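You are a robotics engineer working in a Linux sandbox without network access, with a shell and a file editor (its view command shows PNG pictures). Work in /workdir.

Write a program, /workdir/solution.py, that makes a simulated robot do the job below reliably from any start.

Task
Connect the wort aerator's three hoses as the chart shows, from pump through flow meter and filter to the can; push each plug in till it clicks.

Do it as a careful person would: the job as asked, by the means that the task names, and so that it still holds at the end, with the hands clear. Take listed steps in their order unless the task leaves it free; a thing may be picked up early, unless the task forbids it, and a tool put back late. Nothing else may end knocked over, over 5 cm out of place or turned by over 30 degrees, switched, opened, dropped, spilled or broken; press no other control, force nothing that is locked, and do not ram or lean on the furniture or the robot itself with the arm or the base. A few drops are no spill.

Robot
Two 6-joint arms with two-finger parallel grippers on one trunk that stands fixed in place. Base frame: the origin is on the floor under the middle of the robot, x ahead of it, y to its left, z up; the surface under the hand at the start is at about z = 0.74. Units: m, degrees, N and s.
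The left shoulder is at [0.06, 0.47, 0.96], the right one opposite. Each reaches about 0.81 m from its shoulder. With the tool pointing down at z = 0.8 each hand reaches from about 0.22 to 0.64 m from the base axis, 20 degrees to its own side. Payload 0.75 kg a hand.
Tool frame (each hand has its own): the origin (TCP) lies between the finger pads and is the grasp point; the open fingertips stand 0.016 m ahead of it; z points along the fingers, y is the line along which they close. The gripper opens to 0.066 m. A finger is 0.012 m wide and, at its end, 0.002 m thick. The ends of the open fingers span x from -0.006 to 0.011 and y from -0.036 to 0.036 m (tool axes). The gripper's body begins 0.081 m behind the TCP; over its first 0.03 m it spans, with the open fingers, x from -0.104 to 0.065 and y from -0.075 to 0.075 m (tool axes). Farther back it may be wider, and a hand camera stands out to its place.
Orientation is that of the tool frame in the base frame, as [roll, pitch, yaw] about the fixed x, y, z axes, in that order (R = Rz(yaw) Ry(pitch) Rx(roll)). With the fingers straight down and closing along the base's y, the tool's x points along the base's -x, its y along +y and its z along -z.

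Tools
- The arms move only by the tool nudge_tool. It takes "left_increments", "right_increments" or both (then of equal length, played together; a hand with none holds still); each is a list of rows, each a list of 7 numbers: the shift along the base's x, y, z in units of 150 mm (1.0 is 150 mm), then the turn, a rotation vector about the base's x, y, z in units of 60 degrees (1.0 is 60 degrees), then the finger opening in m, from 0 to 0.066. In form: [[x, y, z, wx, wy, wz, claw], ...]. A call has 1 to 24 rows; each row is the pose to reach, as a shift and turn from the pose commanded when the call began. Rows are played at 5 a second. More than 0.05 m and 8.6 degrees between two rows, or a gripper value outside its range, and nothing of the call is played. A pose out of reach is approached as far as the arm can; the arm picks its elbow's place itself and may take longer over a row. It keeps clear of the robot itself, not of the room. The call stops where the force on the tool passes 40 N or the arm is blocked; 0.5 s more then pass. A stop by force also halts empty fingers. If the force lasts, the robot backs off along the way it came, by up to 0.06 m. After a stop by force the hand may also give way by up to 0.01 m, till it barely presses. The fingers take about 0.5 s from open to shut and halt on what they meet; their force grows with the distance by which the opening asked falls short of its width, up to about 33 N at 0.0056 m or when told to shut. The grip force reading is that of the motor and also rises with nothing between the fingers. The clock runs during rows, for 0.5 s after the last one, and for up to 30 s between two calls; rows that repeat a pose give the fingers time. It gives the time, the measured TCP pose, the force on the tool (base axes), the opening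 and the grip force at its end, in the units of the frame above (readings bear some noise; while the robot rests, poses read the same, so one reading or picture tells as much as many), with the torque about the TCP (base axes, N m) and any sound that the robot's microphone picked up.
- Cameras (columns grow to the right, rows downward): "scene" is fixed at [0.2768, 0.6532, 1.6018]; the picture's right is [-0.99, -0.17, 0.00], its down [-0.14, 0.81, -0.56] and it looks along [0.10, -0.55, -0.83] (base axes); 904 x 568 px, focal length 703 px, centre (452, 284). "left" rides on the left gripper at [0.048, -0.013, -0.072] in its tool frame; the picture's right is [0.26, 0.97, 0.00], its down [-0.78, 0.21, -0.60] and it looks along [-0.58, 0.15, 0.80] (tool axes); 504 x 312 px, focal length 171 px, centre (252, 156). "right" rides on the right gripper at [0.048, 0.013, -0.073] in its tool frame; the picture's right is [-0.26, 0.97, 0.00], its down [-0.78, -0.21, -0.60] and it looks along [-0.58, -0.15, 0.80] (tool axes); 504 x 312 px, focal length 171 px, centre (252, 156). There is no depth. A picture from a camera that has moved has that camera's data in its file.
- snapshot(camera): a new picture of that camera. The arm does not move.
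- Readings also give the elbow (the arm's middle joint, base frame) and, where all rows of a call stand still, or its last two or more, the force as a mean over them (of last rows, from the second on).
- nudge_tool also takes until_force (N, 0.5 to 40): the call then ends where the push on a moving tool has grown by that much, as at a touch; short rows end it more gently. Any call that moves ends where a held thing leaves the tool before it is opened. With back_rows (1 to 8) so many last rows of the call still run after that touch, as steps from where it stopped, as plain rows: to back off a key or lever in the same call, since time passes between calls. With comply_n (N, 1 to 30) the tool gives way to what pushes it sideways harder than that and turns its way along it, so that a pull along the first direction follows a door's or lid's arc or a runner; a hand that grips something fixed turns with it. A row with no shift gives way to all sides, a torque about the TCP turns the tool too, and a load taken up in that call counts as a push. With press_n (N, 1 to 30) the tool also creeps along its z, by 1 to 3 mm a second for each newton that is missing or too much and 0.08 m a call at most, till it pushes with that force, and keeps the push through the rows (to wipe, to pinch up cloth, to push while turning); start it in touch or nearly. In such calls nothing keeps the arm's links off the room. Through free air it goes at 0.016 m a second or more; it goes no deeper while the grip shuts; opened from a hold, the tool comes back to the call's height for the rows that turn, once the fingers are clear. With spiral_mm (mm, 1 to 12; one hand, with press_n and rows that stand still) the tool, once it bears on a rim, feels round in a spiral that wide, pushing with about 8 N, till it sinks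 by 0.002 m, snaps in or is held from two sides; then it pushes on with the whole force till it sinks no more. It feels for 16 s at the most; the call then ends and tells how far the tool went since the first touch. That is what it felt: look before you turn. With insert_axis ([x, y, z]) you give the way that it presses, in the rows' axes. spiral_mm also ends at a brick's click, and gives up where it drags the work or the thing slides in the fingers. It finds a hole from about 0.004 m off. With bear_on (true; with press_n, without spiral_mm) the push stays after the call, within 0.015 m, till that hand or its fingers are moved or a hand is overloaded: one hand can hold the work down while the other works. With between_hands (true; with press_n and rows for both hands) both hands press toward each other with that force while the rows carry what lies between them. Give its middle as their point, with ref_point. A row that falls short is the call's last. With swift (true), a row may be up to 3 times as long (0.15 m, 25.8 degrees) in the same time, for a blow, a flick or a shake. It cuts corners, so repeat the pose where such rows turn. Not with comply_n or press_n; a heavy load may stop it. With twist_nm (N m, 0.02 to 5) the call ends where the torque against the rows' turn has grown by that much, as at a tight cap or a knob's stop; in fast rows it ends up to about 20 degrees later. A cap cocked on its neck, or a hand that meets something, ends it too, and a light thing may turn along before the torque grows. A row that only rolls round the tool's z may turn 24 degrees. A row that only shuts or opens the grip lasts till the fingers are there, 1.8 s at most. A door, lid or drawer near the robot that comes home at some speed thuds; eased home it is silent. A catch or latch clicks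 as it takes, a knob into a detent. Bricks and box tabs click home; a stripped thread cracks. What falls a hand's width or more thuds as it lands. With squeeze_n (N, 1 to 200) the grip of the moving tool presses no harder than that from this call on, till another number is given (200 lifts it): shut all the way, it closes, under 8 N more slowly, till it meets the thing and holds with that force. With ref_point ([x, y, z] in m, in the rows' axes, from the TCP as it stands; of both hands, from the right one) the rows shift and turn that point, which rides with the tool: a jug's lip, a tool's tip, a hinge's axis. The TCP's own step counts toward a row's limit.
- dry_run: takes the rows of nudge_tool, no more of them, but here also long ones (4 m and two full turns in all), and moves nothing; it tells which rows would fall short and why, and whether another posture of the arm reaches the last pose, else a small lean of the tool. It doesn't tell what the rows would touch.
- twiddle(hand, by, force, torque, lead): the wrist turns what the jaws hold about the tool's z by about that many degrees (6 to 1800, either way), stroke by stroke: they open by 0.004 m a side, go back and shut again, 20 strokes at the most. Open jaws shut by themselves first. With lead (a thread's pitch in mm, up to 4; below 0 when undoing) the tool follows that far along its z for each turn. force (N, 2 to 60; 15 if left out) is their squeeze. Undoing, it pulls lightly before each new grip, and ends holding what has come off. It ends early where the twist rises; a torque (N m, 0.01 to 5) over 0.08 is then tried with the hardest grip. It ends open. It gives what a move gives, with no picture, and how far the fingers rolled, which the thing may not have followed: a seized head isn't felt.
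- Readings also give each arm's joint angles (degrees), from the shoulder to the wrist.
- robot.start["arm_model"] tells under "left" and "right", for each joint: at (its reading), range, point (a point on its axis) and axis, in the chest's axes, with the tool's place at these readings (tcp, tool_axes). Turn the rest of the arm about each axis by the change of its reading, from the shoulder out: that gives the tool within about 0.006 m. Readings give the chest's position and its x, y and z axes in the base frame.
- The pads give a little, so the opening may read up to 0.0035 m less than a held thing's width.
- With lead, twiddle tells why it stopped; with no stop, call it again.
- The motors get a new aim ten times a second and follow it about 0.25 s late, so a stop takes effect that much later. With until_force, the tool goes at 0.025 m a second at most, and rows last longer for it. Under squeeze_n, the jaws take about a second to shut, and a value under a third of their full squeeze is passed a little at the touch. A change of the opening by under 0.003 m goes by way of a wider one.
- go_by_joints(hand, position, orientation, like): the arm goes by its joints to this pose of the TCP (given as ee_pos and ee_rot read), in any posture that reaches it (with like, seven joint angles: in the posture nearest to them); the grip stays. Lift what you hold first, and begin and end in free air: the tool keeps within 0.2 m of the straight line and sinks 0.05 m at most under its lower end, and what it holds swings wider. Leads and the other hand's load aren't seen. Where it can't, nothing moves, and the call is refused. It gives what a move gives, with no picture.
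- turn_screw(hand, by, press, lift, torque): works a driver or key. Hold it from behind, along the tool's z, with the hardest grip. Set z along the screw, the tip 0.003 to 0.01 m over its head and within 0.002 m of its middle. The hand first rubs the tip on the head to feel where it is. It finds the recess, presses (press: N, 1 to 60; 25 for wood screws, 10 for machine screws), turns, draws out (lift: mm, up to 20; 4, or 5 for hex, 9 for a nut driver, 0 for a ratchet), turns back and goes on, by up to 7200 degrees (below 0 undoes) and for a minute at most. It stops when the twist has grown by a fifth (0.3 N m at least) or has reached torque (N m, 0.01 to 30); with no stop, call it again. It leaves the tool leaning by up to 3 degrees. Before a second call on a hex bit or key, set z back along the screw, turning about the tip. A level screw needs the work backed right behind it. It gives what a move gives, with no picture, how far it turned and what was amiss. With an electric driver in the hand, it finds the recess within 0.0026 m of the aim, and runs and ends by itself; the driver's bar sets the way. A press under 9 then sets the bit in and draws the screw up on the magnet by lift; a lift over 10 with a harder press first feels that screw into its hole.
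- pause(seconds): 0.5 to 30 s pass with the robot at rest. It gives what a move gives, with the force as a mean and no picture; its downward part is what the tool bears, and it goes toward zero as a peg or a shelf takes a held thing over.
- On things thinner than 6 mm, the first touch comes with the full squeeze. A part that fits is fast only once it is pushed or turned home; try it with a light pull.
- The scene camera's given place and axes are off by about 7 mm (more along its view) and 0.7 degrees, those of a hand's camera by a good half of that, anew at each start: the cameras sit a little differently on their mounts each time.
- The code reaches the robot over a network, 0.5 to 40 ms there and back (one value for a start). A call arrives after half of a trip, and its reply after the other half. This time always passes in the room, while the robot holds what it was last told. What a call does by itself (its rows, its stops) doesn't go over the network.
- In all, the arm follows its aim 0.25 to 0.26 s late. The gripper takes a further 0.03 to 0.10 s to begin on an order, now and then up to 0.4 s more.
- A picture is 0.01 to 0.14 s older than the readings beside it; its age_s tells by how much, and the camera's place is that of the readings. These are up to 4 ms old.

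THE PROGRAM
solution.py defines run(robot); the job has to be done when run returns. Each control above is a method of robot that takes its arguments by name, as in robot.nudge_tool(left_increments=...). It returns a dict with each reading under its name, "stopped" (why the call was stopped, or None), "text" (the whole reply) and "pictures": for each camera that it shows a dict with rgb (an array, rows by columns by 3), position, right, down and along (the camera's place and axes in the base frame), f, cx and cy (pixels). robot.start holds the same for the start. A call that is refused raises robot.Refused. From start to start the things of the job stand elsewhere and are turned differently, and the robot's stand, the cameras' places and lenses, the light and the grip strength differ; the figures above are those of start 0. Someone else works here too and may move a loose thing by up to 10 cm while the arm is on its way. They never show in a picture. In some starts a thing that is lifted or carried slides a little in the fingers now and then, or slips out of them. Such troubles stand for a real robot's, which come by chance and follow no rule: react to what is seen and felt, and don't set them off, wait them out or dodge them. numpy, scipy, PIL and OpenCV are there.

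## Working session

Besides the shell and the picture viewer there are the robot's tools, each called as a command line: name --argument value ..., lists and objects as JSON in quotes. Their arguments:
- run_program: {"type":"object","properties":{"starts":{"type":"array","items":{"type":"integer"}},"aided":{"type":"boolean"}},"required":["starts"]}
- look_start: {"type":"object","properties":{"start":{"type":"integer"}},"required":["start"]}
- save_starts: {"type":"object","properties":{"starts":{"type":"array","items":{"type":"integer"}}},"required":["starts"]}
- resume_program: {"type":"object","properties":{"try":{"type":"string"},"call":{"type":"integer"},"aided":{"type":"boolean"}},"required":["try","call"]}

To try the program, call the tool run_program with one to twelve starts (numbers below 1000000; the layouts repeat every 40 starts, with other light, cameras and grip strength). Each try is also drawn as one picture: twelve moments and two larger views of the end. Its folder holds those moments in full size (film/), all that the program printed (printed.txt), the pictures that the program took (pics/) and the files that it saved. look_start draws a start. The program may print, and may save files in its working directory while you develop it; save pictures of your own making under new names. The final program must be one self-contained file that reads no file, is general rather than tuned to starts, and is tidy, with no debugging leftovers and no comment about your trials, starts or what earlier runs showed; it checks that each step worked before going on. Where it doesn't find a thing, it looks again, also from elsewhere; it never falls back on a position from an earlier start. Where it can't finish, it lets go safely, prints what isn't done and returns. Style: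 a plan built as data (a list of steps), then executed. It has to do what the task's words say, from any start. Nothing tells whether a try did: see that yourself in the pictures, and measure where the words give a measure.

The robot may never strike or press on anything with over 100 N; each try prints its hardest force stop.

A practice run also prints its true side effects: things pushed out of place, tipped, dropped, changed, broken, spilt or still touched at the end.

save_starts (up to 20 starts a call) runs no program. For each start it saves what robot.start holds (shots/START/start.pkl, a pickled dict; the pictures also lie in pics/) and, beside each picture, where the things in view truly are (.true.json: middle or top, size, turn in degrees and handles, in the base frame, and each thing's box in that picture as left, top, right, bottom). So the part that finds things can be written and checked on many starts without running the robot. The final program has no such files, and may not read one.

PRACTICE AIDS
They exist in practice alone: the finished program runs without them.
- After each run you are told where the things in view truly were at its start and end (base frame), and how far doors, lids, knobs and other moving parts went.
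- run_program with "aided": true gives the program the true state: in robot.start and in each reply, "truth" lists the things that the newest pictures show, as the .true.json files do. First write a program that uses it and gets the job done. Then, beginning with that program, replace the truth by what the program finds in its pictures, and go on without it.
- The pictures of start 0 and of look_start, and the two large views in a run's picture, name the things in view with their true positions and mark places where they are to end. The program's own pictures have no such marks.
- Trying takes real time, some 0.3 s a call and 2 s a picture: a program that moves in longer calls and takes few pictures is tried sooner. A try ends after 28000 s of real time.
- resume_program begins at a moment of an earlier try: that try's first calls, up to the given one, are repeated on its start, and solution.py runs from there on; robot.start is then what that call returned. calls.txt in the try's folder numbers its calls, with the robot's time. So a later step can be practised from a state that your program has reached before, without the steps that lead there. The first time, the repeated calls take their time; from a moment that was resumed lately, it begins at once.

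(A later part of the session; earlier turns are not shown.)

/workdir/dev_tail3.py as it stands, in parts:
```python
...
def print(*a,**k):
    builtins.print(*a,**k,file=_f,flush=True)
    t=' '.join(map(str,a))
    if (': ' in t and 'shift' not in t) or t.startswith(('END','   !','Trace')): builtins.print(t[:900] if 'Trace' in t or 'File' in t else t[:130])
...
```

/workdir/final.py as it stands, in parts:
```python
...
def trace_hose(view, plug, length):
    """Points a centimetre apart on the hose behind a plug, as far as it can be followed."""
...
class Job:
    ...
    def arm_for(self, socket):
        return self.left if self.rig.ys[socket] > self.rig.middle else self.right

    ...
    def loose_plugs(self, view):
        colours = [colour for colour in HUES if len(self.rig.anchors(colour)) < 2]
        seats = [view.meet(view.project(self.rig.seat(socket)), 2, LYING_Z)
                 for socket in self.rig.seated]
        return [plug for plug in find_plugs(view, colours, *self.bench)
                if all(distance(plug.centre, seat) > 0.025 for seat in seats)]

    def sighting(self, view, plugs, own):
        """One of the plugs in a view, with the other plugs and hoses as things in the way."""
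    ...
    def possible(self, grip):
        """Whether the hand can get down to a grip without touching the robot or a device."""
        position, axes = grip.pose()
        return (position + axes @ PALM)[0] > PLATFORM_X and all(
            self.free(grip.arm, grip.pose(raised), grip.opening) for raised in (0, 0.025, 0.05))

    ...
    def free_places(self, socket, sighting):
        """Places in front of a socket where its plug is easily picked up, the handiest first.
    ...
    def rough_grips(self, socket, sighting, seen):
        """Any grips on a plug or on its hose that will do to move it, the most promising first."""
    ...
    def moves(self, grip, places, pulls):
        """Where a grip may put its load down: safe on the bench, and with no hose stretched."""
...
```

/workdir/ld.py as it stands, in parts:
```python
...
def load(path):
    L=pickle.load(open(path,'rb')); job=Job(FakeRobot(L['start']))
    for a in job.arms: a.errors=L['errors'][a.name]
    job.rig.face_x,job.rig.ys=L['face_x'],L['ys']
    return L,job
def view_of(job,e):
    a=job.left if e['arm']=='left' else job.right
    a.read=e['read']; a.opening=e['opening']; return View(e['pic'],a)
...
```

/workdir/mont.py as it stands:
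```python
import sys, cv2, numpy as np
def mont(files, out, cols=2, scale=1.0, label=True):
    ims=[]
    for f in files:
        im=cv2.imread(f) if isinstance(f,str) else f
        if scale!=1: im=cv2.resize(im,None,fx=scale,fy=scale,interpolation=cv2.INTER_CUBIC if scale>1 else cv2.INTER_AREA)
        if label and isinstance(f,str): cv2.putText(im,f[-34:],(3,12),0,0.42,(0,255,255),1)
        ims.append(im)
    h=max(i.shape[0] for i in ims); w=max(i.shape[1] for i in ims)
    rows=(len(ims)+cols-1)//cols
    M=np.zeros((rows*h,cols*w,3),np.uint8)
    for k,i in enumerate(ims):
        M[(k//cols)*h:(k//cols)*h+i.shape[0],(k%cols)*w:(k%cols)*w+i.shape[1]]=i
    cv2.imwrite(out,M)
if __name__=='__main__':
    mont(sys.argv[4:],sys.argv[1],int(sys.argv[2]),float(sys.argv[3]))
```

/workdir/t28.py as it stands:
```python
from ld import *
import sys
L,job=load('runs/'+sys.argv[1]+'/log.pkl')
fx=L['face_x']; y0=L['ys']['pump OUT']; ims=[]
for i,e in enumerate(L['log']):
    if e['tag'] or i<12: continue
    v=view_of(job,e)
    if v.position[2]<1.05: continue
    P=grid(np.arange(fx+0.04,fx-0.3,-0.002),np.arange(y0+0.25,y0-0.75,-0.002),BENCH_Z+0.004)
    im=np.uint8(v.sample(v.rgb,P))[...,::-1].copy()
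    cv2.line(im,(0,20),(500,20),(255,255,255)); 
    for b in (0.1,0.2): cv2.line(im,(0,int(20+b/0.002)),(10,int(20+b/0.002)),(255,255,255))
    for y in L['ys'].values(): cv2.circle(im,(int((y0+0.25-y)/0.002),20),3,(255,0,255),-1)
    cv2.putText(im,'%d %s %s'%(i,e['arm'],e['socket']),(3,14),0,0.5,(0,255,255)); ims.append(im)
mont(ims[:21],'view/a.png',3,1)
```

View /workdir/view/a.png

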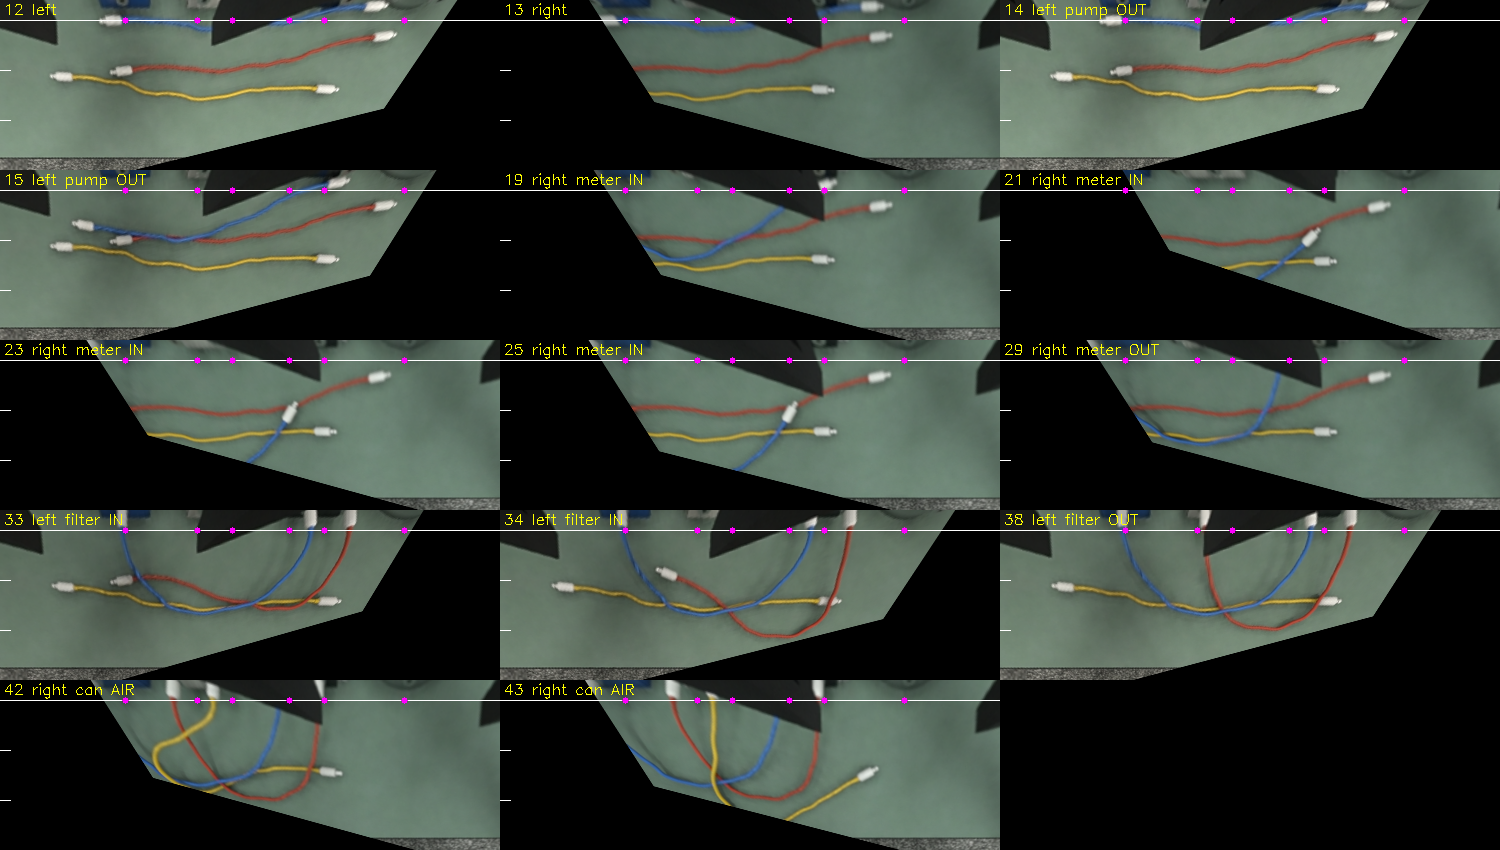

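View /workdir/view/b.png

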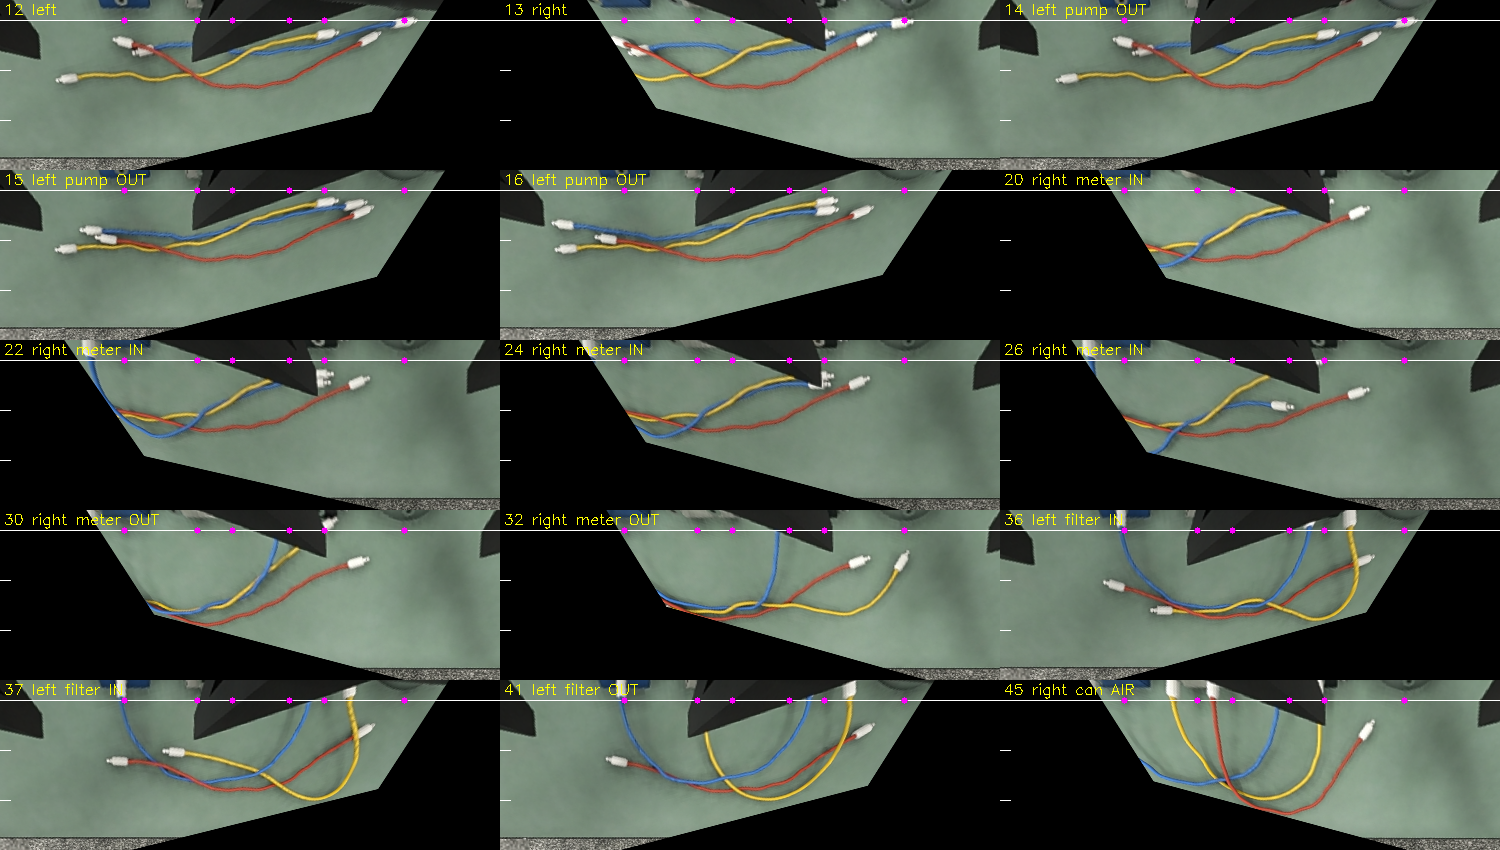

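run_program --starts '[120,121,122,123,124,125,126,127,128,129,130,131]' --aided false

```text
start 120: the program ran to its end; ended at 389 s after 234 calls; force stops 0; side effects: none; picture: runs/045_start120/film.png
truly, at the start (base frame, m): yellow hose middle [0.369, 0.141, 0.744]; hose plug middle [0.38, 0.403, 0.748], turned 179.0 degrees; hose plug middle [0.381, -0.12, 0.748], turned 1.0 degrees; red hose middle [0.287, 0.09, 0.744]; hose plug middle [0.312, 0.35, 0.748], turned 176.0 degrees; hose plug middle [0.284, -0.172, 0.748], turned -2.0 degrees; blue hose middle [0.428, 0.067, 0.744]; hose plug middle [0.405, 0.328, 0.748], turned -173.0 degrees; hose plug middle [0.473, -0.19, 0.748], turned 8.0 degrees
truly, at the end (base frame, m): yellow hose middle [0.381, 0.048, 0.763]; hose plug middle [0.506, 0.175, 0.79], turned -88.0 degrees; hose plug middle [0.506, -0.08, 0.79], turned 100.0 degrees; red hose middle [0.398, -0.066, 0.768]; hose plug middle [0.506, 0.105, 0.79], turned 85.0 degrees; hose plug middle [0.506, -0.24, 0.79], turned -90.0 degrees; blue hose middle [0.397, 0.154, 0.762]; hose plug middle [0.506, 0.32, 0.79], turned 90.0 degrees; hose plug middle [0.506, -0.01, 0.79], turned -100.0 degrees
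END t=388 6 snaps 6 pics 44 cpu 30

start 121: the program ran to its end; ended at 424 s after 264 calls; force stops 0; side effects: none; picture: runs/045_start121/film.png
truly, at the start (base frame, m): yellow hose middle [0.331, 0.196, 0.746]; hose plug middle [0.339, 0.44, 0.748], turned -5.0 degrees; hose plug middle [0.458, -0.006, 0.748], turned -122.0 degrees; red hose middle [0.417, 0.008, 0.745]; hose plug middle [0.382, 0.266, 0.748], turned -13.0 degrees; hose plug middle [0.483, -0.244, 0.748], turned -169.0 degrees; blue hose middle [0.371, 0.02, 0.744]; hose plug middle [0.445, 0.263, 0.748], turned 166.0 degrees; hose plug middle [0.366, -0.233, 0.748], turned -4.0 degrees; hose chart middle [0.725, 0.152, 0.898], turned -90.0 degrees
truly, at the end (base frame, m): yellow hose middle [0.394, 0.102, 0.766]; hose plug middle [0.506, 0.225, 0.79], turned 93.0 degrees; hose plug middle [0.506, -0.03, 0.79], turned 90.0 degrees; red hose middle [0.4, 0.189, 0.763]; hose plug middle [0.506, 0.37, 0.79], turned 89.0 degrees; hose plug middle [0.506, 0.04, 0.79], turned -102.0 degrees; blue hose middle [0.418, 0.007, 0.762]; hose plug middle [0.506, 0.155, 0.79], turned 90.0 degrees; hose plug middle [0.506, -0.19, 0.79], turned 103.0 degrees
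  held:  [-4.9 -0.1  1.3] pitch 5.1
END t=424 6 snaps 6 pics 48 cpu 33

start 122: the program ran to its end; ended at 377 s after 232 calls; force stops 0; side effects: none; picture: runs/045_start122/film.png
truly, at the start (base frame, m): yellow hose middle [0.414, 0.05, 0.744]; hose plug middle [0.396, 0.312, 0.748], turned -174.0 degrees; hose plug middle [0.455, -0.208, 0.748], turned 7.0 degrees; red hose middle [0.364, -0.002, 0.744]; hose plug middle [0.359, 0.259, 0.748], turned -177.0 degrees; hose plug middle [0.39, -0.263, 0.748], turned 4.0 degrees; blue hose middle [0.277, 0.041, 0.744]; hose plug middle [0.307, 0.301, 0.748], turned 175.0 degrees; hose plug middle [0.27, -0.22, 0.748], turned -4.0 degrees; hose chart middle [0.773, 0.085, 0.898], turned -107.0 degrees
truly, at the end (base frame, m): yellow hose middle [0.395, 0.104, 0.763]; hose plug middle [0.506, 0.27, 0.79], turned 86.0 degrees; hose plug middle [0.506, -0.06, 0.79], turned -90.0 degrees; red hose middle [0.382, -0.004, 0.762]; hose plug middle [0.506, 0.125, 0.79], turned -88.0 degrees; hose plug middle [0.506, -0.13, 0.79], turned 97.0 degrees; blue hose middle [0.398, -0.116, 0.769]; hose plug middle [0.506, 0.055, 0.79], turned 60.0 degrees; hose plug middle [0.506, -0.29, 0.79], turned -91.0 degrees
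END t=377 6 snaps 6 pics 44 cpu 29

start 123: the program ran to its end; ended at 298 s after 170 calls; force stops 0; side effects: none; picture: runs/045_start123/film.png
truly, at the start (base frame, m): yellow hose middle [0.317, 0.121, 0.744]; hose plug middle [0.34, 0.382, 0.748], turned 177.0 degrees; hose plug middle [0.316, -0.141, 0.748], turned -2.0 degrees; red hose middle [0.486, 0.093, 0.746]; hose plug middle [0.513, 0.347, 0.748], turned 173.0 degrees; hose plug middle [0.52, -0.161, 0.748], turned 2.0 degrees; blue hose middle [0.502, -0.033, 0.744]; hose plug middle [0.561, 0.221, 0.748], turned 175.0 degrees; hose plug middle [0.471, -0.291, 0.748], turned -6.0 degrees
truly, at the end (base frame, m): yellow hose middle [0.317, 0.121, 0.744]; hose plug middle [0.34, 0.382, 0.748], turned 177.0 degrees; hose plug middle [0.316, -0.141, 0.748], turned -2.0 degrees; red hose middle [0.442, 0.102, 0.755]; hose plug middle [0.506, 0.328, 0.748], turned 140.0 degrees; hose plug middle [0.556, -0.08, 0.789], turned 92.0 degrees; blue hose middle [0.447, 0.15, 0.763]; hose plug middle [0.556, 0.32, 0.79], turned 90.0 degrees; hose plug middle [0.556, -0.01, 0.789], turned 94.0 degrees
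  held:  [-6.  -0.1  1.6] pitch 2.1
plug into filter IN: the red plug lies where neither hand can take it
plug into filter IN: the red plug lies where neither hand can take it
plug into filter IN: the red plug lies where neither hand can take it
plug into filter IN: the red plug lies where neither hand can take it
plug into filter IN: the red plug lies where neither hand can take it
plug into filter IN: the red plug lies where neither hand can take it
Not done: plug into filter IN; plug into filter OUT; plug into can AIR; check pump OUT again; check meter IN again; check meter OU
END t=298 3 snaps 3 pics 39 cpu 43

start 124: the program ran to its end; ended at 431 s after 260 calls; force stops 0; side effects: none; picture: runs/045_start124/film.png
truly, at the start (base frame, m): yellow hose middle [0.473, 0.016, 0.744]; hose plug middle [0.444, 0.274, 0.748], turned -165.0 degrees; hose plug middle [0.521, -0.241, 0.748], turned 8.0 degrees; red hose middle [0.365, -0.06, 0.744]; hose plug middle [0.293, 0.191, 0.748], turned -158.0 degrees; hose plug middle [0.429, -0.312, 0.748], turned 2.0 degrees; blue hose middle [0.39, -0.15, 0.747]; hose plug middle [0.484, 0.086, 0.748], turned 172.0 degrees; hose plug middle [0.361, -0.403, 0.748], turned -5.0 degrees
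truly, at the end (base frame, m): yellow hose middle [0.445, 0.007, 0.763]; hose plug middle [0.556, 0.17, 0.79], turned 86.0 degrees; hose plug middle [0.556, -0.16, 0.79], turned 27.0 degrees; red hose middle [0.448, -0.214, 0.768]; hose plug middle [0.556, -0.045, 0.79], turned -90.0 degrees; hose plug middle [0.556, -0.39, 0.79], turned 97.0 degrees; blue hose middle [0.432, -0.105, 0.762]; hose plug middle [0.556, 0.025, 0.79], turned -84.0 degrees; hose plug middle [0.556, -0.23, 0.79], turned 92.0 degrees; funnel lid middle [0.405, 0.6, 0.752], turned -90.0 degrees
  push_on: t=321 filter OUT 2.0
END t=430 6 snaps 6 pics 46 cpu 32

start 125: the program ran to its end; ended at 467 s after 276 calls; force stops 0; side effects: none; picture: runs/045_start125/film.png
truly, at the start (base frame, m): yellow hose middle [0.27, 0.187, 0.745]; hose plug middle [0.292, 0.448, 0.748], turned -2.0 degrees; hose plug middle [0.268, -0.074, 0.748], turned -175.0 degrees; red hose middle [0.385, 0.219, 0.744]; hose plug middle [0.409, 0.48, 0.748], turned 176.0 degrees; hose plug middle [0.383, -0.043, 0.748], turned -2.0 degrees; blue hose middle [0.271, 0.068, 0.744]; hose plug middle [0.223, 0.324, 0.748], turned -168.0 degrees; hose plug middle [0.344, -0.182, 0.748], turned 11.0 degrees; hose chart middle [0.719, 0.131, 0.898], turned -103.0 degrees
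truly, at the end (base frame, m): yellow hose middle [0.352, -0.003, 0.768]; hose plug middle [0.456, 0.155, 0.79], turned 89.0 degrees; red hose middle [0.346, 0.206, 0.761]; hose plug middle [0.456, 0.37, 0.79], turned 89.0 degrees; hose plug middle [0.456, 0.04, 0.79], turned 96.0 degrees; blue hose middle [0.345, 0.061, 0.763]; hose plug middle [0.456, 0.225, 0.79], turned 85.0 degrees; hose plug middle [0.456, -0.03, 0.79], turned 99.0 degrees
END t=466 6 snaps 6 pics 47 cpu 34

start 126: the program ran to its end; ended at 762 s after 436 calls; force stops 0; side effects: none; picture: runs/045_start126/film.png
truly, at the start (base frame, m): yellow hose middle [0.427, 0.235, 0.744]; hose plug middle [0.451, 0.495, 0.748], turned 176.0 degrees; hose plug middle [0.426, -0.027, 0.748], turned -2.0 degrees; red hose middle [0.485, 0.118, 0.744]; hose plug middle [0.462, 0.378, 0.748], turned -173.0 degrees; hose plug middle [0.53, -0.14, 0.748], turned 8.0 degrees; blue hose middle [0.564, 0.137, 0.744]; hose plug middle [0.562, 0.399, 0.748], turned -178.0 degrees; hose plug middle [0.59, -0.124, 0.748], turned 3.0 degrees
truly, at the end (base frame, m): yellow hose middle [0.449, -0.018, 0.77]; hose plug middle [0.556, 0.155, 0.79], turned -89.0 degrees; hose plug middle [0.556, -0.19, 0.79], turned -90.0 degrees; red hose middle [0.432, 0.096, 0.761]; hose plug middle [0.556, 0.225, 0.79], turned 85.0 degrees; hose plug middle [0.556, -0.03, 0.79], turned 92.0 degrees; blue hose middle [0.447, 0.201, 0.762]; hose plug middle [0.556, 0.37, 0.79], turned 88.0 degrees; hose plug middle [0.555, 0.04, 0.79], turned 94.0 degrees
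plug into meter IN: the right fingers came down on something
plug into meter IN: the right fingers came down on something
plug into meter IN: the right fingers came down on something
plug into meter IN: the right fingers came down on something
plug into meter IN: the right fingers came down on something
  held:  [-5.2  0.1  2.2] pitch 1.1
END t=762 6 snaps 6 pics 66 cpu 64

start 127: the program ran to its end; ended at 405 s after 246 calls; force stops 0; side effects: none; picture: runs/045_start127/film.png
truly, at the start (base frame, m): yellow hose middle [0.395, 0.206, 0.744]; hose plug middle [0.429, 0.466, 0.748], turned 174.0 degrees; hose plug middle [0.384, -0.055, 0.748], turned -4.0 degrees; red hose middle [0.517, 0.009, 0.746]; hose plug middle [0.549, 0.267, 0.748], turned 178.0 degrees; hose plug middle [0.525, -0.251, 0.748], turned 4.0 degrees; blue hose middle [0.491, 0.104, 0.744]; hose plug middle [0.456, 0.363, 0.748], turned -170.0 degrees; hose plug middle [0.551, -0.15, 0.748], turned 9.0 degrees
truly, at the end (base frame, m): yellow hose middle [0.447, -0.014, 0.769]; hose plug middle [0.556, 0.155, 0.79], turned 95.0 degrees; hose plug middle [0.556, -0.19, 0.79], turned 159.0 degrees; red hose middle [0.432, 0.098, 0.762]; hose plug middle [0.556, 0.225, 0.79], turned 93.0 degrees; hose plug middle [0.556, -0.03, 0.79], turned 91.0 degrees; blue hose middle [0.446, 0.204, 0.763]; hose plug middle [0.556, 0.37, 0.79], turned 92.0 degrees; hose plug middle [0.556, 0.04, 0.79], turned 5.0 degrees
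plug into can AIR: the right fingers came down on something
END t=405 6 snaps 6 pics 48 cpu 33

start 128: the program ran to its end; ended at 420 s after 259 calls; force stops 0; side effects: none; picture: runs/045_start128/film.png
truly, at the start (base frame, m): yellow hose middle [0.353, 0.115, 0.744]; hose plug middle [0.377, 0.376, 0.748], turned 176.0 degrees; hose plug middle [0.351, -0.147, 0.748], turned -2.0 degrees; red hose middle [0.52, 0.057, 0.744]; hose plug middle [0.535, 0.319, 0.748], turned 179.0 degrees; hose plug middle [0.528, -0.204, 0.748], turned 0.0 degrees; blue hose middle [0.439, 0.01, 0.744]; hose plug middle [0.446, 0.271, 0.748], turned -180.0 degrees; hose plug middle [0.454, -0.252, 0.748], turned 1.0 degrees
truly, at the end (base frame, m): yellow hose middle [0.448, -0.065, 0.769]; hose plug middle [0.556, 0.105, 0.79], turned 91.0 degrees; hose plug middle [0.557, -0.24, 0.79], turned -91.0 degrees; red hose middle [0.444, 0.157, 0.765]; hose plug middle [0.556, 0.32, 0.79], turned 88.0 degrees; hose plug middle [0.555, -0.01, 0.79], turned -141.0 degrees; blue hose middle [0.433, 0.044, 0.76]; hose plug middle [0.556, 0.175, 0.79], turned -75.0 degrees; hose plug middle [0.556, -0.08, 0.79], turned 98.0 degrees
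END t=420 6 snaps 6 pics 45 cpu 34

start 129: the program ran to its end; ended at 456 s after 269 calls; force stops 0; side effects: none; picture: runs/045_start129/film.png
truly, at the start (base frame, m): yellow hose middle [0.279, 0.25, 0.744]; hose plug middle [0.338, 0.504, 0.748], turned 171.0 degrees; hose plug middle [0.261, -0.009, 0.748], turned 177.0 degrees; red hose middle [0.391, 0.122, 0.744]; hose plug middle [0.394, 0.384, 0.748], turned -178.0 degrees; hose plug middle [0.412, -0.139, 0.748], turned 2.0 degrees; blue hose middle [0.31, 0.047, 0.744]; hose plug middle [0.383, 0.293, 0.748], turned -23.0 degrees; hose plug middle [0.309, -0.211, 0.748], turned -178.0 degrees
truly, at the end (base frame, m): yellow hose middle [0.348, -0.015, 0.769]; hose plug middle [0.456, 0.155, 0.79], turned -73.0 degrees; red hose middle [0.345, 0.207, 0.765]; hose plug middle [0.456, 0.37, 0.79], turned 87.0 degrees; hose plug middle [0.456, 0.04, 0.79], turned 100.0 degrees; blue hose middle [0.333, 0.094, 0.76]; hose plug middle [0.456, 0.225, 0.79], turned -80.0 degrees; hose plug middle [0.456, -0.03, 0.79], turned -139.0 degrees
plug into can AIR: the right arm stopped: out of reach
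plug into can AIR: the right arm stopped: out of reach
END t=456 6 snaps 6 pics 49 cpu 35

start 130: the program ran to its end; ended at 424 s after 254 calls; force stops 0; side effects: none; picture: runs/045_start130/film.png
truly, at the start (base frame, m): yellow hose middle [0.233, -0.072, 0.744]; hose plug middle [0.247, 0.19, 0.748], turned 179.0 degrees; hose plug middle [0.243, -0.333, 0.748], turned 1.0 degrees; red hose middle [0.429, 0.035, 0.744]; hose plug middle [0.467, 0.294, 0.748], turned 174.0 degrees; hose plug middle [0.413, -0.226, 0.748], turned -5.0 degrees; blue hose middle [0.36, -0.077, 0.744]; hose plug middle [0.417, 0.178, 0.748], turned 169.0 degrees; hose plug middle [0.325, -0.337, 0.748], turned -10.0 degrees
truly, at the end (base frame, m): yellow hose middle [0.348, -0.166, 0.768]; hose plug middle [0.456, 0.005, 0.79], turned -84.0 degrees; hose plug middle [0.456, -0.34, 0.79], turned -92.0 degrees; red hose middle [0.344, 0.056, 0.766]; hose plug middle [0.455, 0.22, 0.79], turned 89.0 degrees; hose plug middle [0.456, -0.11, 0.79], turned 91.0 degrees; blue hose middle [0.333, -0.055, 0.76]; hose plug middle [0.456, 0.075, 0.79], turned -84.0 degrees; hose plug middle [0.456, -0.18, 0.79], turned 94.0 degrees
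  held:  [-5.  -0.   3.7] pitch 3.0
END t=424 6 snaps 6 pics 46 cpu 36

start 131: the program ran to its end; ended at 387 s after 226 calls; force stops 0; side effects: none; picture: runs/045_start131/film.png
truly, at the start (base frame, m): yellow hose middle [0.398, 0.137, 0.745]; hose plug middle [0.369, 0.395, 0.748], turned 9.0 degrees; hose plug middle [0.46, -0.115, 0.748], turned -170.0 degrees; red hose middle [0.408, -0.021, 0.744]; hose plug middle [0.48, 0.23, 0.748], turned 169.0 degrees; hose plug middle [0.357, -0.278, 0.748], turned -9.0 degrees; blue hose middle [0.368, -0.077, 0.746]; hose plug middle [0.409, 0.166, 0.748], turned -41.0 degrees; hose plug middle [0.414, -0.328, 0.748], turned 2.0 degrees
truly, at the end (base frame, m): yellow hose middle [0.315, 0.216, 0.745]; hose plug middle [0.38, 0.446, 0.748], turned -32.0 degrees; hose plug middle [0.4, -0.013, 0.748], turned -134.0 degrees; red hose middle [0.396, 0.102, 0.762]; hose plug middle [0.506, 0.27, 0.79], turned 91.0 degrees; hose plug middle [0.506, -0.06, 0.79], turned -97.0 degrees; blue hose middle [0.315, -0.019, 0.745]; hose plug middle [0.282, 0.237, 0.748], turned -14.0 degrees; hose plug middle [0.397, -0.268, 0.748], turned -164.0 degrees
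plug into meter IN: the right fingers came down on something
plug into meter OUT: the right fingers shut on 0.2 mm
plug into meter OUT: the yellow plug lies where neither hand can take it
plug into meter OUT: the yellow plug lies where neither hand can take it
plug into meter OUT: the yellow plug lies where neither hand can take it
plug into meter OUT: the yellow plug lies where neither hand can take it
plug into meter OUT: the yellow plug lies where neither hand can take it
plug into meter OUT: the yellow plug lies where neither hand can take it
Not done: plug into meter OUT; plug into filter IN; plug into filter OUT; plug into can AIR; check pump OUT again; check meter IN 
END t=387 2 snaps 2 pics 41 cpu 54
```

```bash
cd /workdir && f(){ grep -v "press\|held\|gap\|gentle" runs/045_start$1/dev.txt | uniq | cut -c1-110; }; f 123 | tail -16 | head -6; echo; f 131 | head -26; echo; f 126 | sed -n 5,32p; echo; f 129 | grep -A12 "^can AIR" | head -12; sed -i 's/mont(ims\[:21\]/mont(ims[int(sys.argv[2]):int(sys.argv[3])] if len(sys.argv)>2 else ims[:21]/' t28.py; python t28.py 045_start123 5 8; cp view/a.png view/b.png; python t28.py 045_start131 3 12; cp view/a.png view/c.png; python t28.py 045_start126 4 10;  python -c "
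from mont import mont
import cv2,numpy as np
cv2.imwrite('view/a.png',np.vstack([cv2.imread('view/%s.png'%k) for k in 'bca']))"
```

```text
  take t=220 right r8 [ -36.7 -457.2] h-72 t32 r12 o36 off [0.6 2.4 3.4] w 14.5 F 31
filter IN red t=245
  shift: t=256 filter IN [-57.8  11.8] h49 True
plug into filter IN: the red plug lies where neither hand can take it
  shift: t=263 filter IN [-58.6  11.3] h51 True
plug into filter IN: the red plug lies where neither hand can take it

pump OUT red t=58
  take t=80 left r8 [-36.  -41.9] h71 t32 r0 o33 off [ 4.  -2.2  4.1] w 14.5 F 33
meter IN red t=124
  shift: t=130 meter IN [-150.3 -458.2] h-95 True
  take t=148 right r3 [-137.7 -359.5] h-70 t10 r0 o24 off [ 0.  -1.1  0. ] w 5.0 F 25
  set down [-132.2 -272.8] h-50
  shift: t=164 meter IN [ -82.8 -369.2] h-67 True
  take t=182 right r3 [-113.1 -318.1] h-54 t10 r0 o24 off [-1.1 -2.2  5.1] w 4.5 F 33
  set down [-126.8 -232.4] h-12
  take t=209 right r8 [ -55.5 -295.1] h-18 t32 r0 o30 off [2.5 4.2 9.1] w 30.0 F 0
plug into meter IN: the right fingers came down on something
  take t=235 right r8 [ -55.1 -294.7] h-19 t32 r0 o30 off [4.3 2.5 9.7] w 14.4 F 33
meter OUT yellow t=260
  shift: t=266 meter OUT [ -84.1 -339.7] h-61 True
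  take t=287 right r8 [ -81.7 -344.1] h-91 t-15 r12 o42 off [ 3.7  2.4 11.3] w 0.2 F 26
plug into meter OUT: the right fingers shut on 0.2 mm
  shift: t=299 meter OUT [ -69.1 -337.2] h-64 True
  take t=322 right r3 [-121.9 -230.9] h119 t28 r0 o24 off [0.1 0.4 0.5] w 4.6 F 33
  set down [-184.5 -181. ] h119
  shift: t=343 meter OUT [-114.2 -281. ] h-55 True
plug into meter OUT: the yellow plug lies where neither hand can take it
  shift: t=351 meter OUT [-114.2 -280.7] h-54 True
plug into meter OUT: the yellow plug lies where neither hand can take it
  shift: t=358 meter OUT [-114.1 -280.8] h-55 True
plug into meter OUT: the yellow plug lies where neither hand can take it
  shift: t=366 meter OUT [-114.7 -281.2] h-55 True

  take t=121 left r8 [-72.9  79.4] h79 t32 r0 o30 off [1.6 0.6 1.6] w 14.6 F 33
meter IN blue t=146
  shift: t=155 meter IN [   5.4 -402. ] h-68 True
  take t=166 right r3 [  -8.2 -364.5] h-53 t10 r36 o24 off [-0.4  2.5  6.6] w 24.0 F 0
plug into meter IN: the right fingers came down on something
  shift: t=179 meter IN [   6.  -401.9] h-69 True
  take t=197 right r3 [ -15.7 -346.1] h-82 t-15 r24 o24 off [-1.1  1.8  0.7] w 4.3 F 33
  set down [-144.2 -343.7] h-38
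  shift: t=223 meter IN [-111.3 -402.8] h-61 True
  take t=236 right r8 [-113.  -399.7] h-46 t10 r0 o36 off [ 1.8 -1.6 -0. ] w 14.6 F 33
  set down [-133.5 -349.2] h-0
  take t=261 right r8 [-123.2 -356.6] h-44 t32 r18 o29 off [0.1 0.3 8.3] w 29.5 F 1
plug into meter IN: the right fingers came down on something
  take t=279 right r8 [-125.3 -355.5] h-43 t32 r18 o29 off [0.3 2.6 8.3] w 29.9 F 0
plug into meter IN: the right fingers came down on something
  shift: t=287 meter IN [-128.1 -356.3] h-60 True
  take t=306 left r3 [-147.7 -321.5] h-60 t10 r0 o24 off [-0.  -1.   0.4] w 4.9 F 23
  set down [-186.9 -251.7] h-60
  shift: t=321 meter IN [-161.2 -279.7] h-49 True
  take t=340 left r3 [-195.9 -231.2] h-79 t10 r0 o24 off [-1.   0.6  0.1] w 5.0 F 23
  set down [-161.6 -339.1] h-55
  take t=367 right r8 [-124.9 -383.8] h-49 t32 r12 o26 off [ 0.9 -0.4  7.8] w 26.9 F 1
plug into meter IN: the right fingers came down on something
  take t=385 right r8 [-125.  -383.8] h-49 t32 r12 o26 off [0.1 0.4 7.7] w 26.7 F 1
plug into meter IN: the right fingers came down on something
  shift: t=393 meter IN [-125.7 -384.3] h-59 True
  take t=410 right r3 [-161.1 -312.8] h-38 t10 r12 o24 off [0.3 2.2 3.5] w 4.4 F 34
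  set down [-209.5 -283. ] h21

can AIR yellow t=303
  take t=321 right r8 [-213.8 -411.4] h-65 t32 r-12 o40 off [-0.6  1.2  5.9] w 39.3 F 0
plug into can AIR: the right arm stopped: out of reach
  take t=340 right r8 [-213.6 -411.5] h-65 t32 r-12 o40 off [ 0.9 -0.9  4.9] w 39.7 F 0
plug into can AIR: the right arm stopped: out of reach
  shift: t=349 can AIR [-212.2 -414.4] h-39 True
  take t=365 right r3 [-242.2 -388.2] h-47 t-15 r0 o24 off [-0.9  0.1 -2.8] w 4.2 F 32
  set down [-174.4 -449. ] h-58
  take t=396 right r8 [-154.3 -482.2] h-55 t32 r0 o30 off [ 1.4  0.8 -0.1] w 14.3 F 32
pump OUT red t=420
meter IN red t=426
meter OUT blue t=434
```

View /workdir/view/a.png

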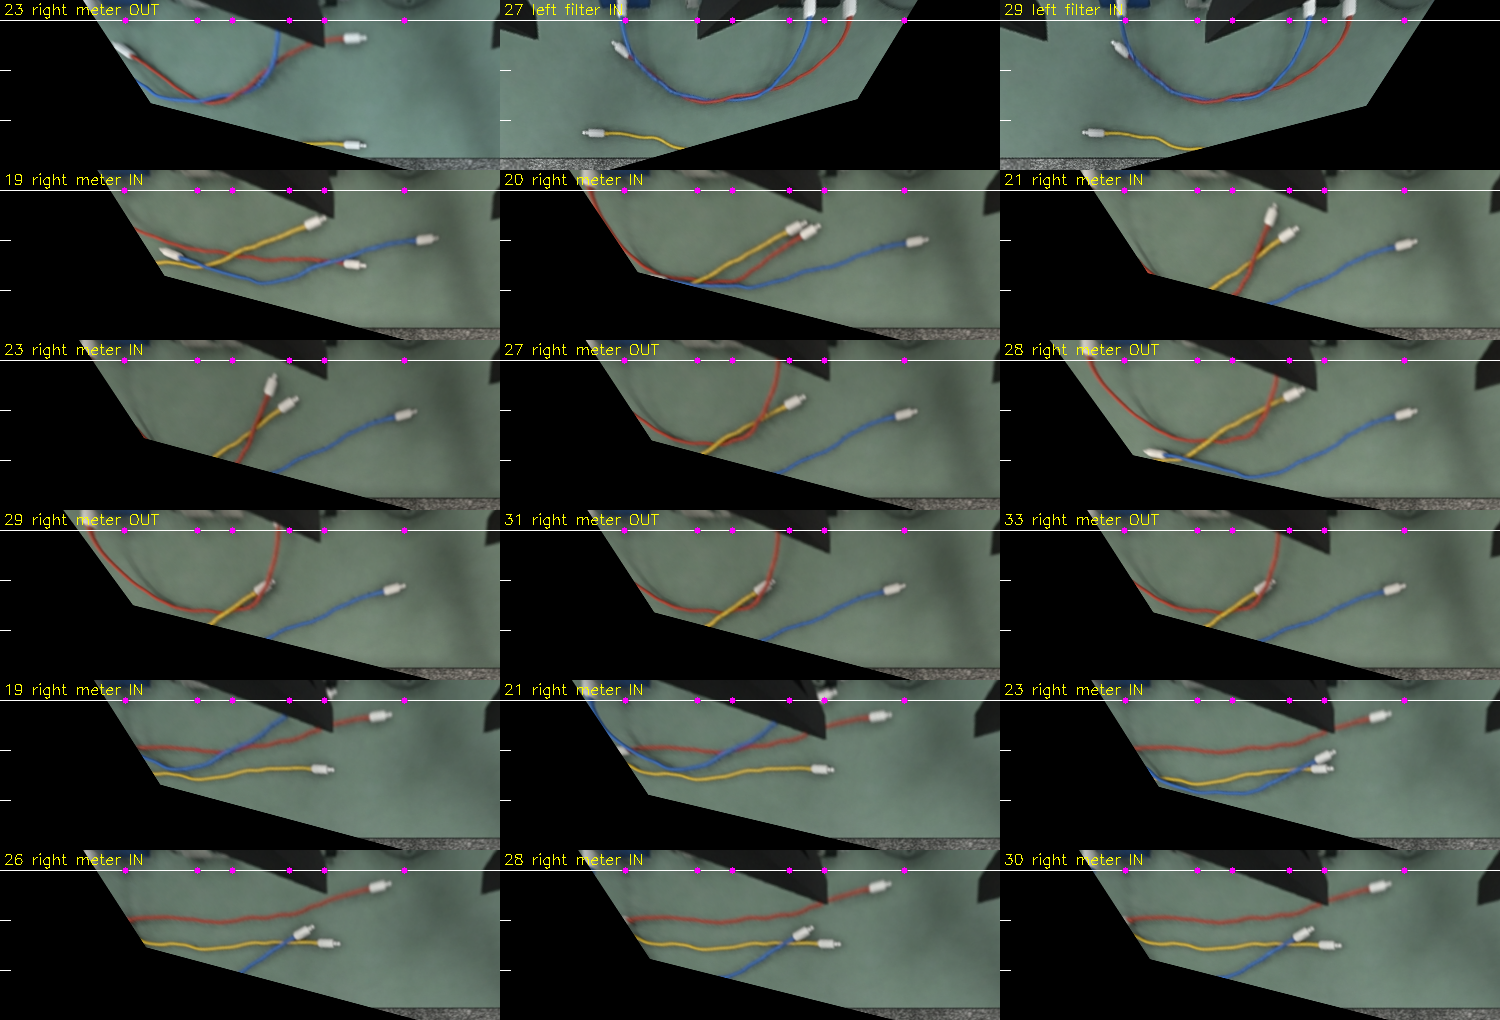

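```bash
cd /workdir && cat > t30.py <<'E'
from ld import *
import sys,time
def case(run,i):
    L,job=load('runs/'+run+'/log.pkl'); e=L['log'][i]; job.rig.seated=dict(e['seated']); s=e['socket']
    col=[l.split()[-2] for l in open('runs/'+run+'/dev.txt') if l.startswith(s)][0]
    v=view_of(job,e); plugs=job.loose_plugs(v); own=[p for p in plugs if p.colour==col]
    if not own: return None
    arm=job.arm_for(s); return job,s,job.sighting(v,plugs,max(own,key=lambda p:arm.side*p.centre[1]))
if __name__=='__main__':
  for run,i in (('045_start123',27),('045_start131',29)):
    job,s,si=case(run,i); o=np.array([job.rig.face_x,job.rig.ys['pump OUT'],0])
    tr=trace_hose(si.view,si.plug,0.26); print(run,'plug',1000*(si.plug.centre-o)[:2],'trail',np.round(1000*(tr-o)[:,:2]).tolist())
    t=time.time(); g=job.rough_grips(s,si,True); p=[x for x in g if job.possible(x)]; pl=job.free_places(s,si)
    print(len(g),len(p),len(pl),time.time()-t)
    for x in p[:5]: print(x.arm.name,x.radius,1000*(x.point-o)[:2],x.heading,x.tilt,x.roll,len(list(job.moves(x,pl[:100],[0.08]))))
E
python t30.py; python - <<'E'
import glob,pickle,numpy as np
from ld import *
A=[]
for p in sorted(glob.glob('runs/0[34]*/log.pkl')):
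    L=pickle.load(open(p,'rb')); C=L['calls']; a=[]
    for k in range(2,len(C)):
        if C[k]['o']==0 and C[k-1]['o']>0.021 and C[k]['load'] is not None and C[k]['arm']==C[k-1]['arm']:
            j=k-1
            a.append((C[k]['arm'][0],1000*min(C[j]['pose'][0][2]-C[k]['load'][0][2],C[j-1]['pose'][0][2]-C[k]['load'][0][2])))
    A+=[x for _,x in a]
    if p[5:8]=='045': print(p[14:17],' '.join('%s%.0f'%x for x in a))
print(len(A),np.percentile(A,[0,5,25,50,75,90,95,99,100]))
E
```

```text
120 l1 r1 r1 l2 l1 r2
121 l1 r1 r4 l1 l3 r1
122 l2 r2 r1 l2 l2 r2
123 l1 l1 r4 r3
124 l2 r3 r2 l2 l2 r2
125 l1 r3 r2 l5 l2 l2 r6 r2
126 l2 l1 r4 r0 l0 l1 r3 r4 r4 r5 l1 l1 l1 r3
127 l2 r4 r0 l1 l1 r5
128 l3 r4 r2 l-0 l1 l2 r1
129 l0 r1 r1 l1 l0 r-2 r-0
130 l4 r3 r2 l1 l2 l4 r4
131 l3 r1 r5 r6 r3 r2
408 [-1.999  -0.0766  0.8765  1.5363  2.619   3.7671  4.5709  6.2121 45.8737]Traceback (most recent call last):
  File "/workdir/t30.py", line 11, in <module>
    job,s,si=case(run,i); o=np.array([job.rig.face_x,job.rig.ys['pump OUT'],0])
    ^^^^^^^^
TypeError: cannot unpack non-iterable NoneType object
```

```bash
cd /workdir && ls && wc -l src/*.py && cat build.sh && cat t30.py && cat sub.py
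```

```text
an1.py
an2.py
base.py
build.sh
cal1.py
cal2.py
cal3.py
cal4.py
cands.pkl
col1.py
des1.py
dev.txt
dev_exp.py
dev_fault.py
dev_tail1.py
dev_tail2.py
dev_tail3.py
e1.py
exp1.py
exp1full.py
final.py
geo.py
held.py
kin.py
ld.py
mont.py
obs.pkl
obs2.pkl
pics
rigs.py
runs
see1.py
see2.py
shots
sock1.py
sol_v1.py
solution.py
src
src_v1
src_v2
src_v3
src_v4
st.py
start0
sub.py
surveys.pkl
t1.py
t10.py
t11.py
t12.py
t13.py
t14.py
t15.py
t16.py
t17.py
t18.py
t19.py
t2.py
t20.py
t21.py
t22.py
t23.py
t24.py
t25.py
t26.py
t27.py
t28.py
t29.py
t3.py
t30.py
t4.py
t5.py
t6.py
t7.py
t8.py
t9.py
tip1.py
view
zoomlog.py
  143 src/a_head.py
  163 src/b_arm.py
  150 src/c_view.py
  148 src/d_rig.py
  267 src/e_plugs.py
  116 src/f_job.py
  437 src/g_job.py
 1424 total
cd /workdir && cat src/[a-g]_*.py > final.py && cat final.py dev_tail3.py > solution.py && python -c "import solution"
from ld import *
import sys,time
def case(run,i):
    L,job=load('runs/'+run+'/log.pkl'); e=L['log'][i]; job.rig.seated=dict(e['seated']); s=e['socket']
    col=[l.split()[-2] for l in open('runs/'+run+'/dev.txt') if l.startswith(s)][0]
    v=view_of(job,e); plugs=job.loose_plugs(v); own=[p for p in plugs if p.colour==col]
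    if not own: return None
    arm=job.arm_for(s); return job,s,job.sighting(v,plugs,max(own,key=lambda p:arm.side*p.centre[1]))
if __name__=='__main__':
  for run,i in (('045_start123',27),('045_start131',29)):
    job,s,si=case(run,i); o=np.array([job.rig.face_x,job.rig.ys['pump OUT'],0])
    tr=trace_hose(si.view,si.plug,0.26); print(run,'plug',1000*(si.plug.centre-o)[:2],'trail',np.round(1000*(tr-o)[:,:2]).tolist())
    t=time.time(); g=job.rough_grips(s,si,True); p=[x for x in g if job.possible(x)]; pl=job.free_places(s,si)
    print(len(g),len(p),len(pl),time.time()-t)
    for x in p[:5]: print(x.arm.name,x.radius,1000*(x.point-o)[:2],x.heading,x.tilt,x.roll,len(list(job.moves(x,pl[:100],[0.08]))))
def sub(p,pairs):
    s=open(p).read()
    for a,b in pairs:
        if isinstance(a,tuple): i=s.index(a[0]); a=s[i:s.index(a[1],i)]
        assert s.count(a)==1,(p,a,s.count(a))
        s=s.replace(a,b)
    open(p,'w').write(s)
```

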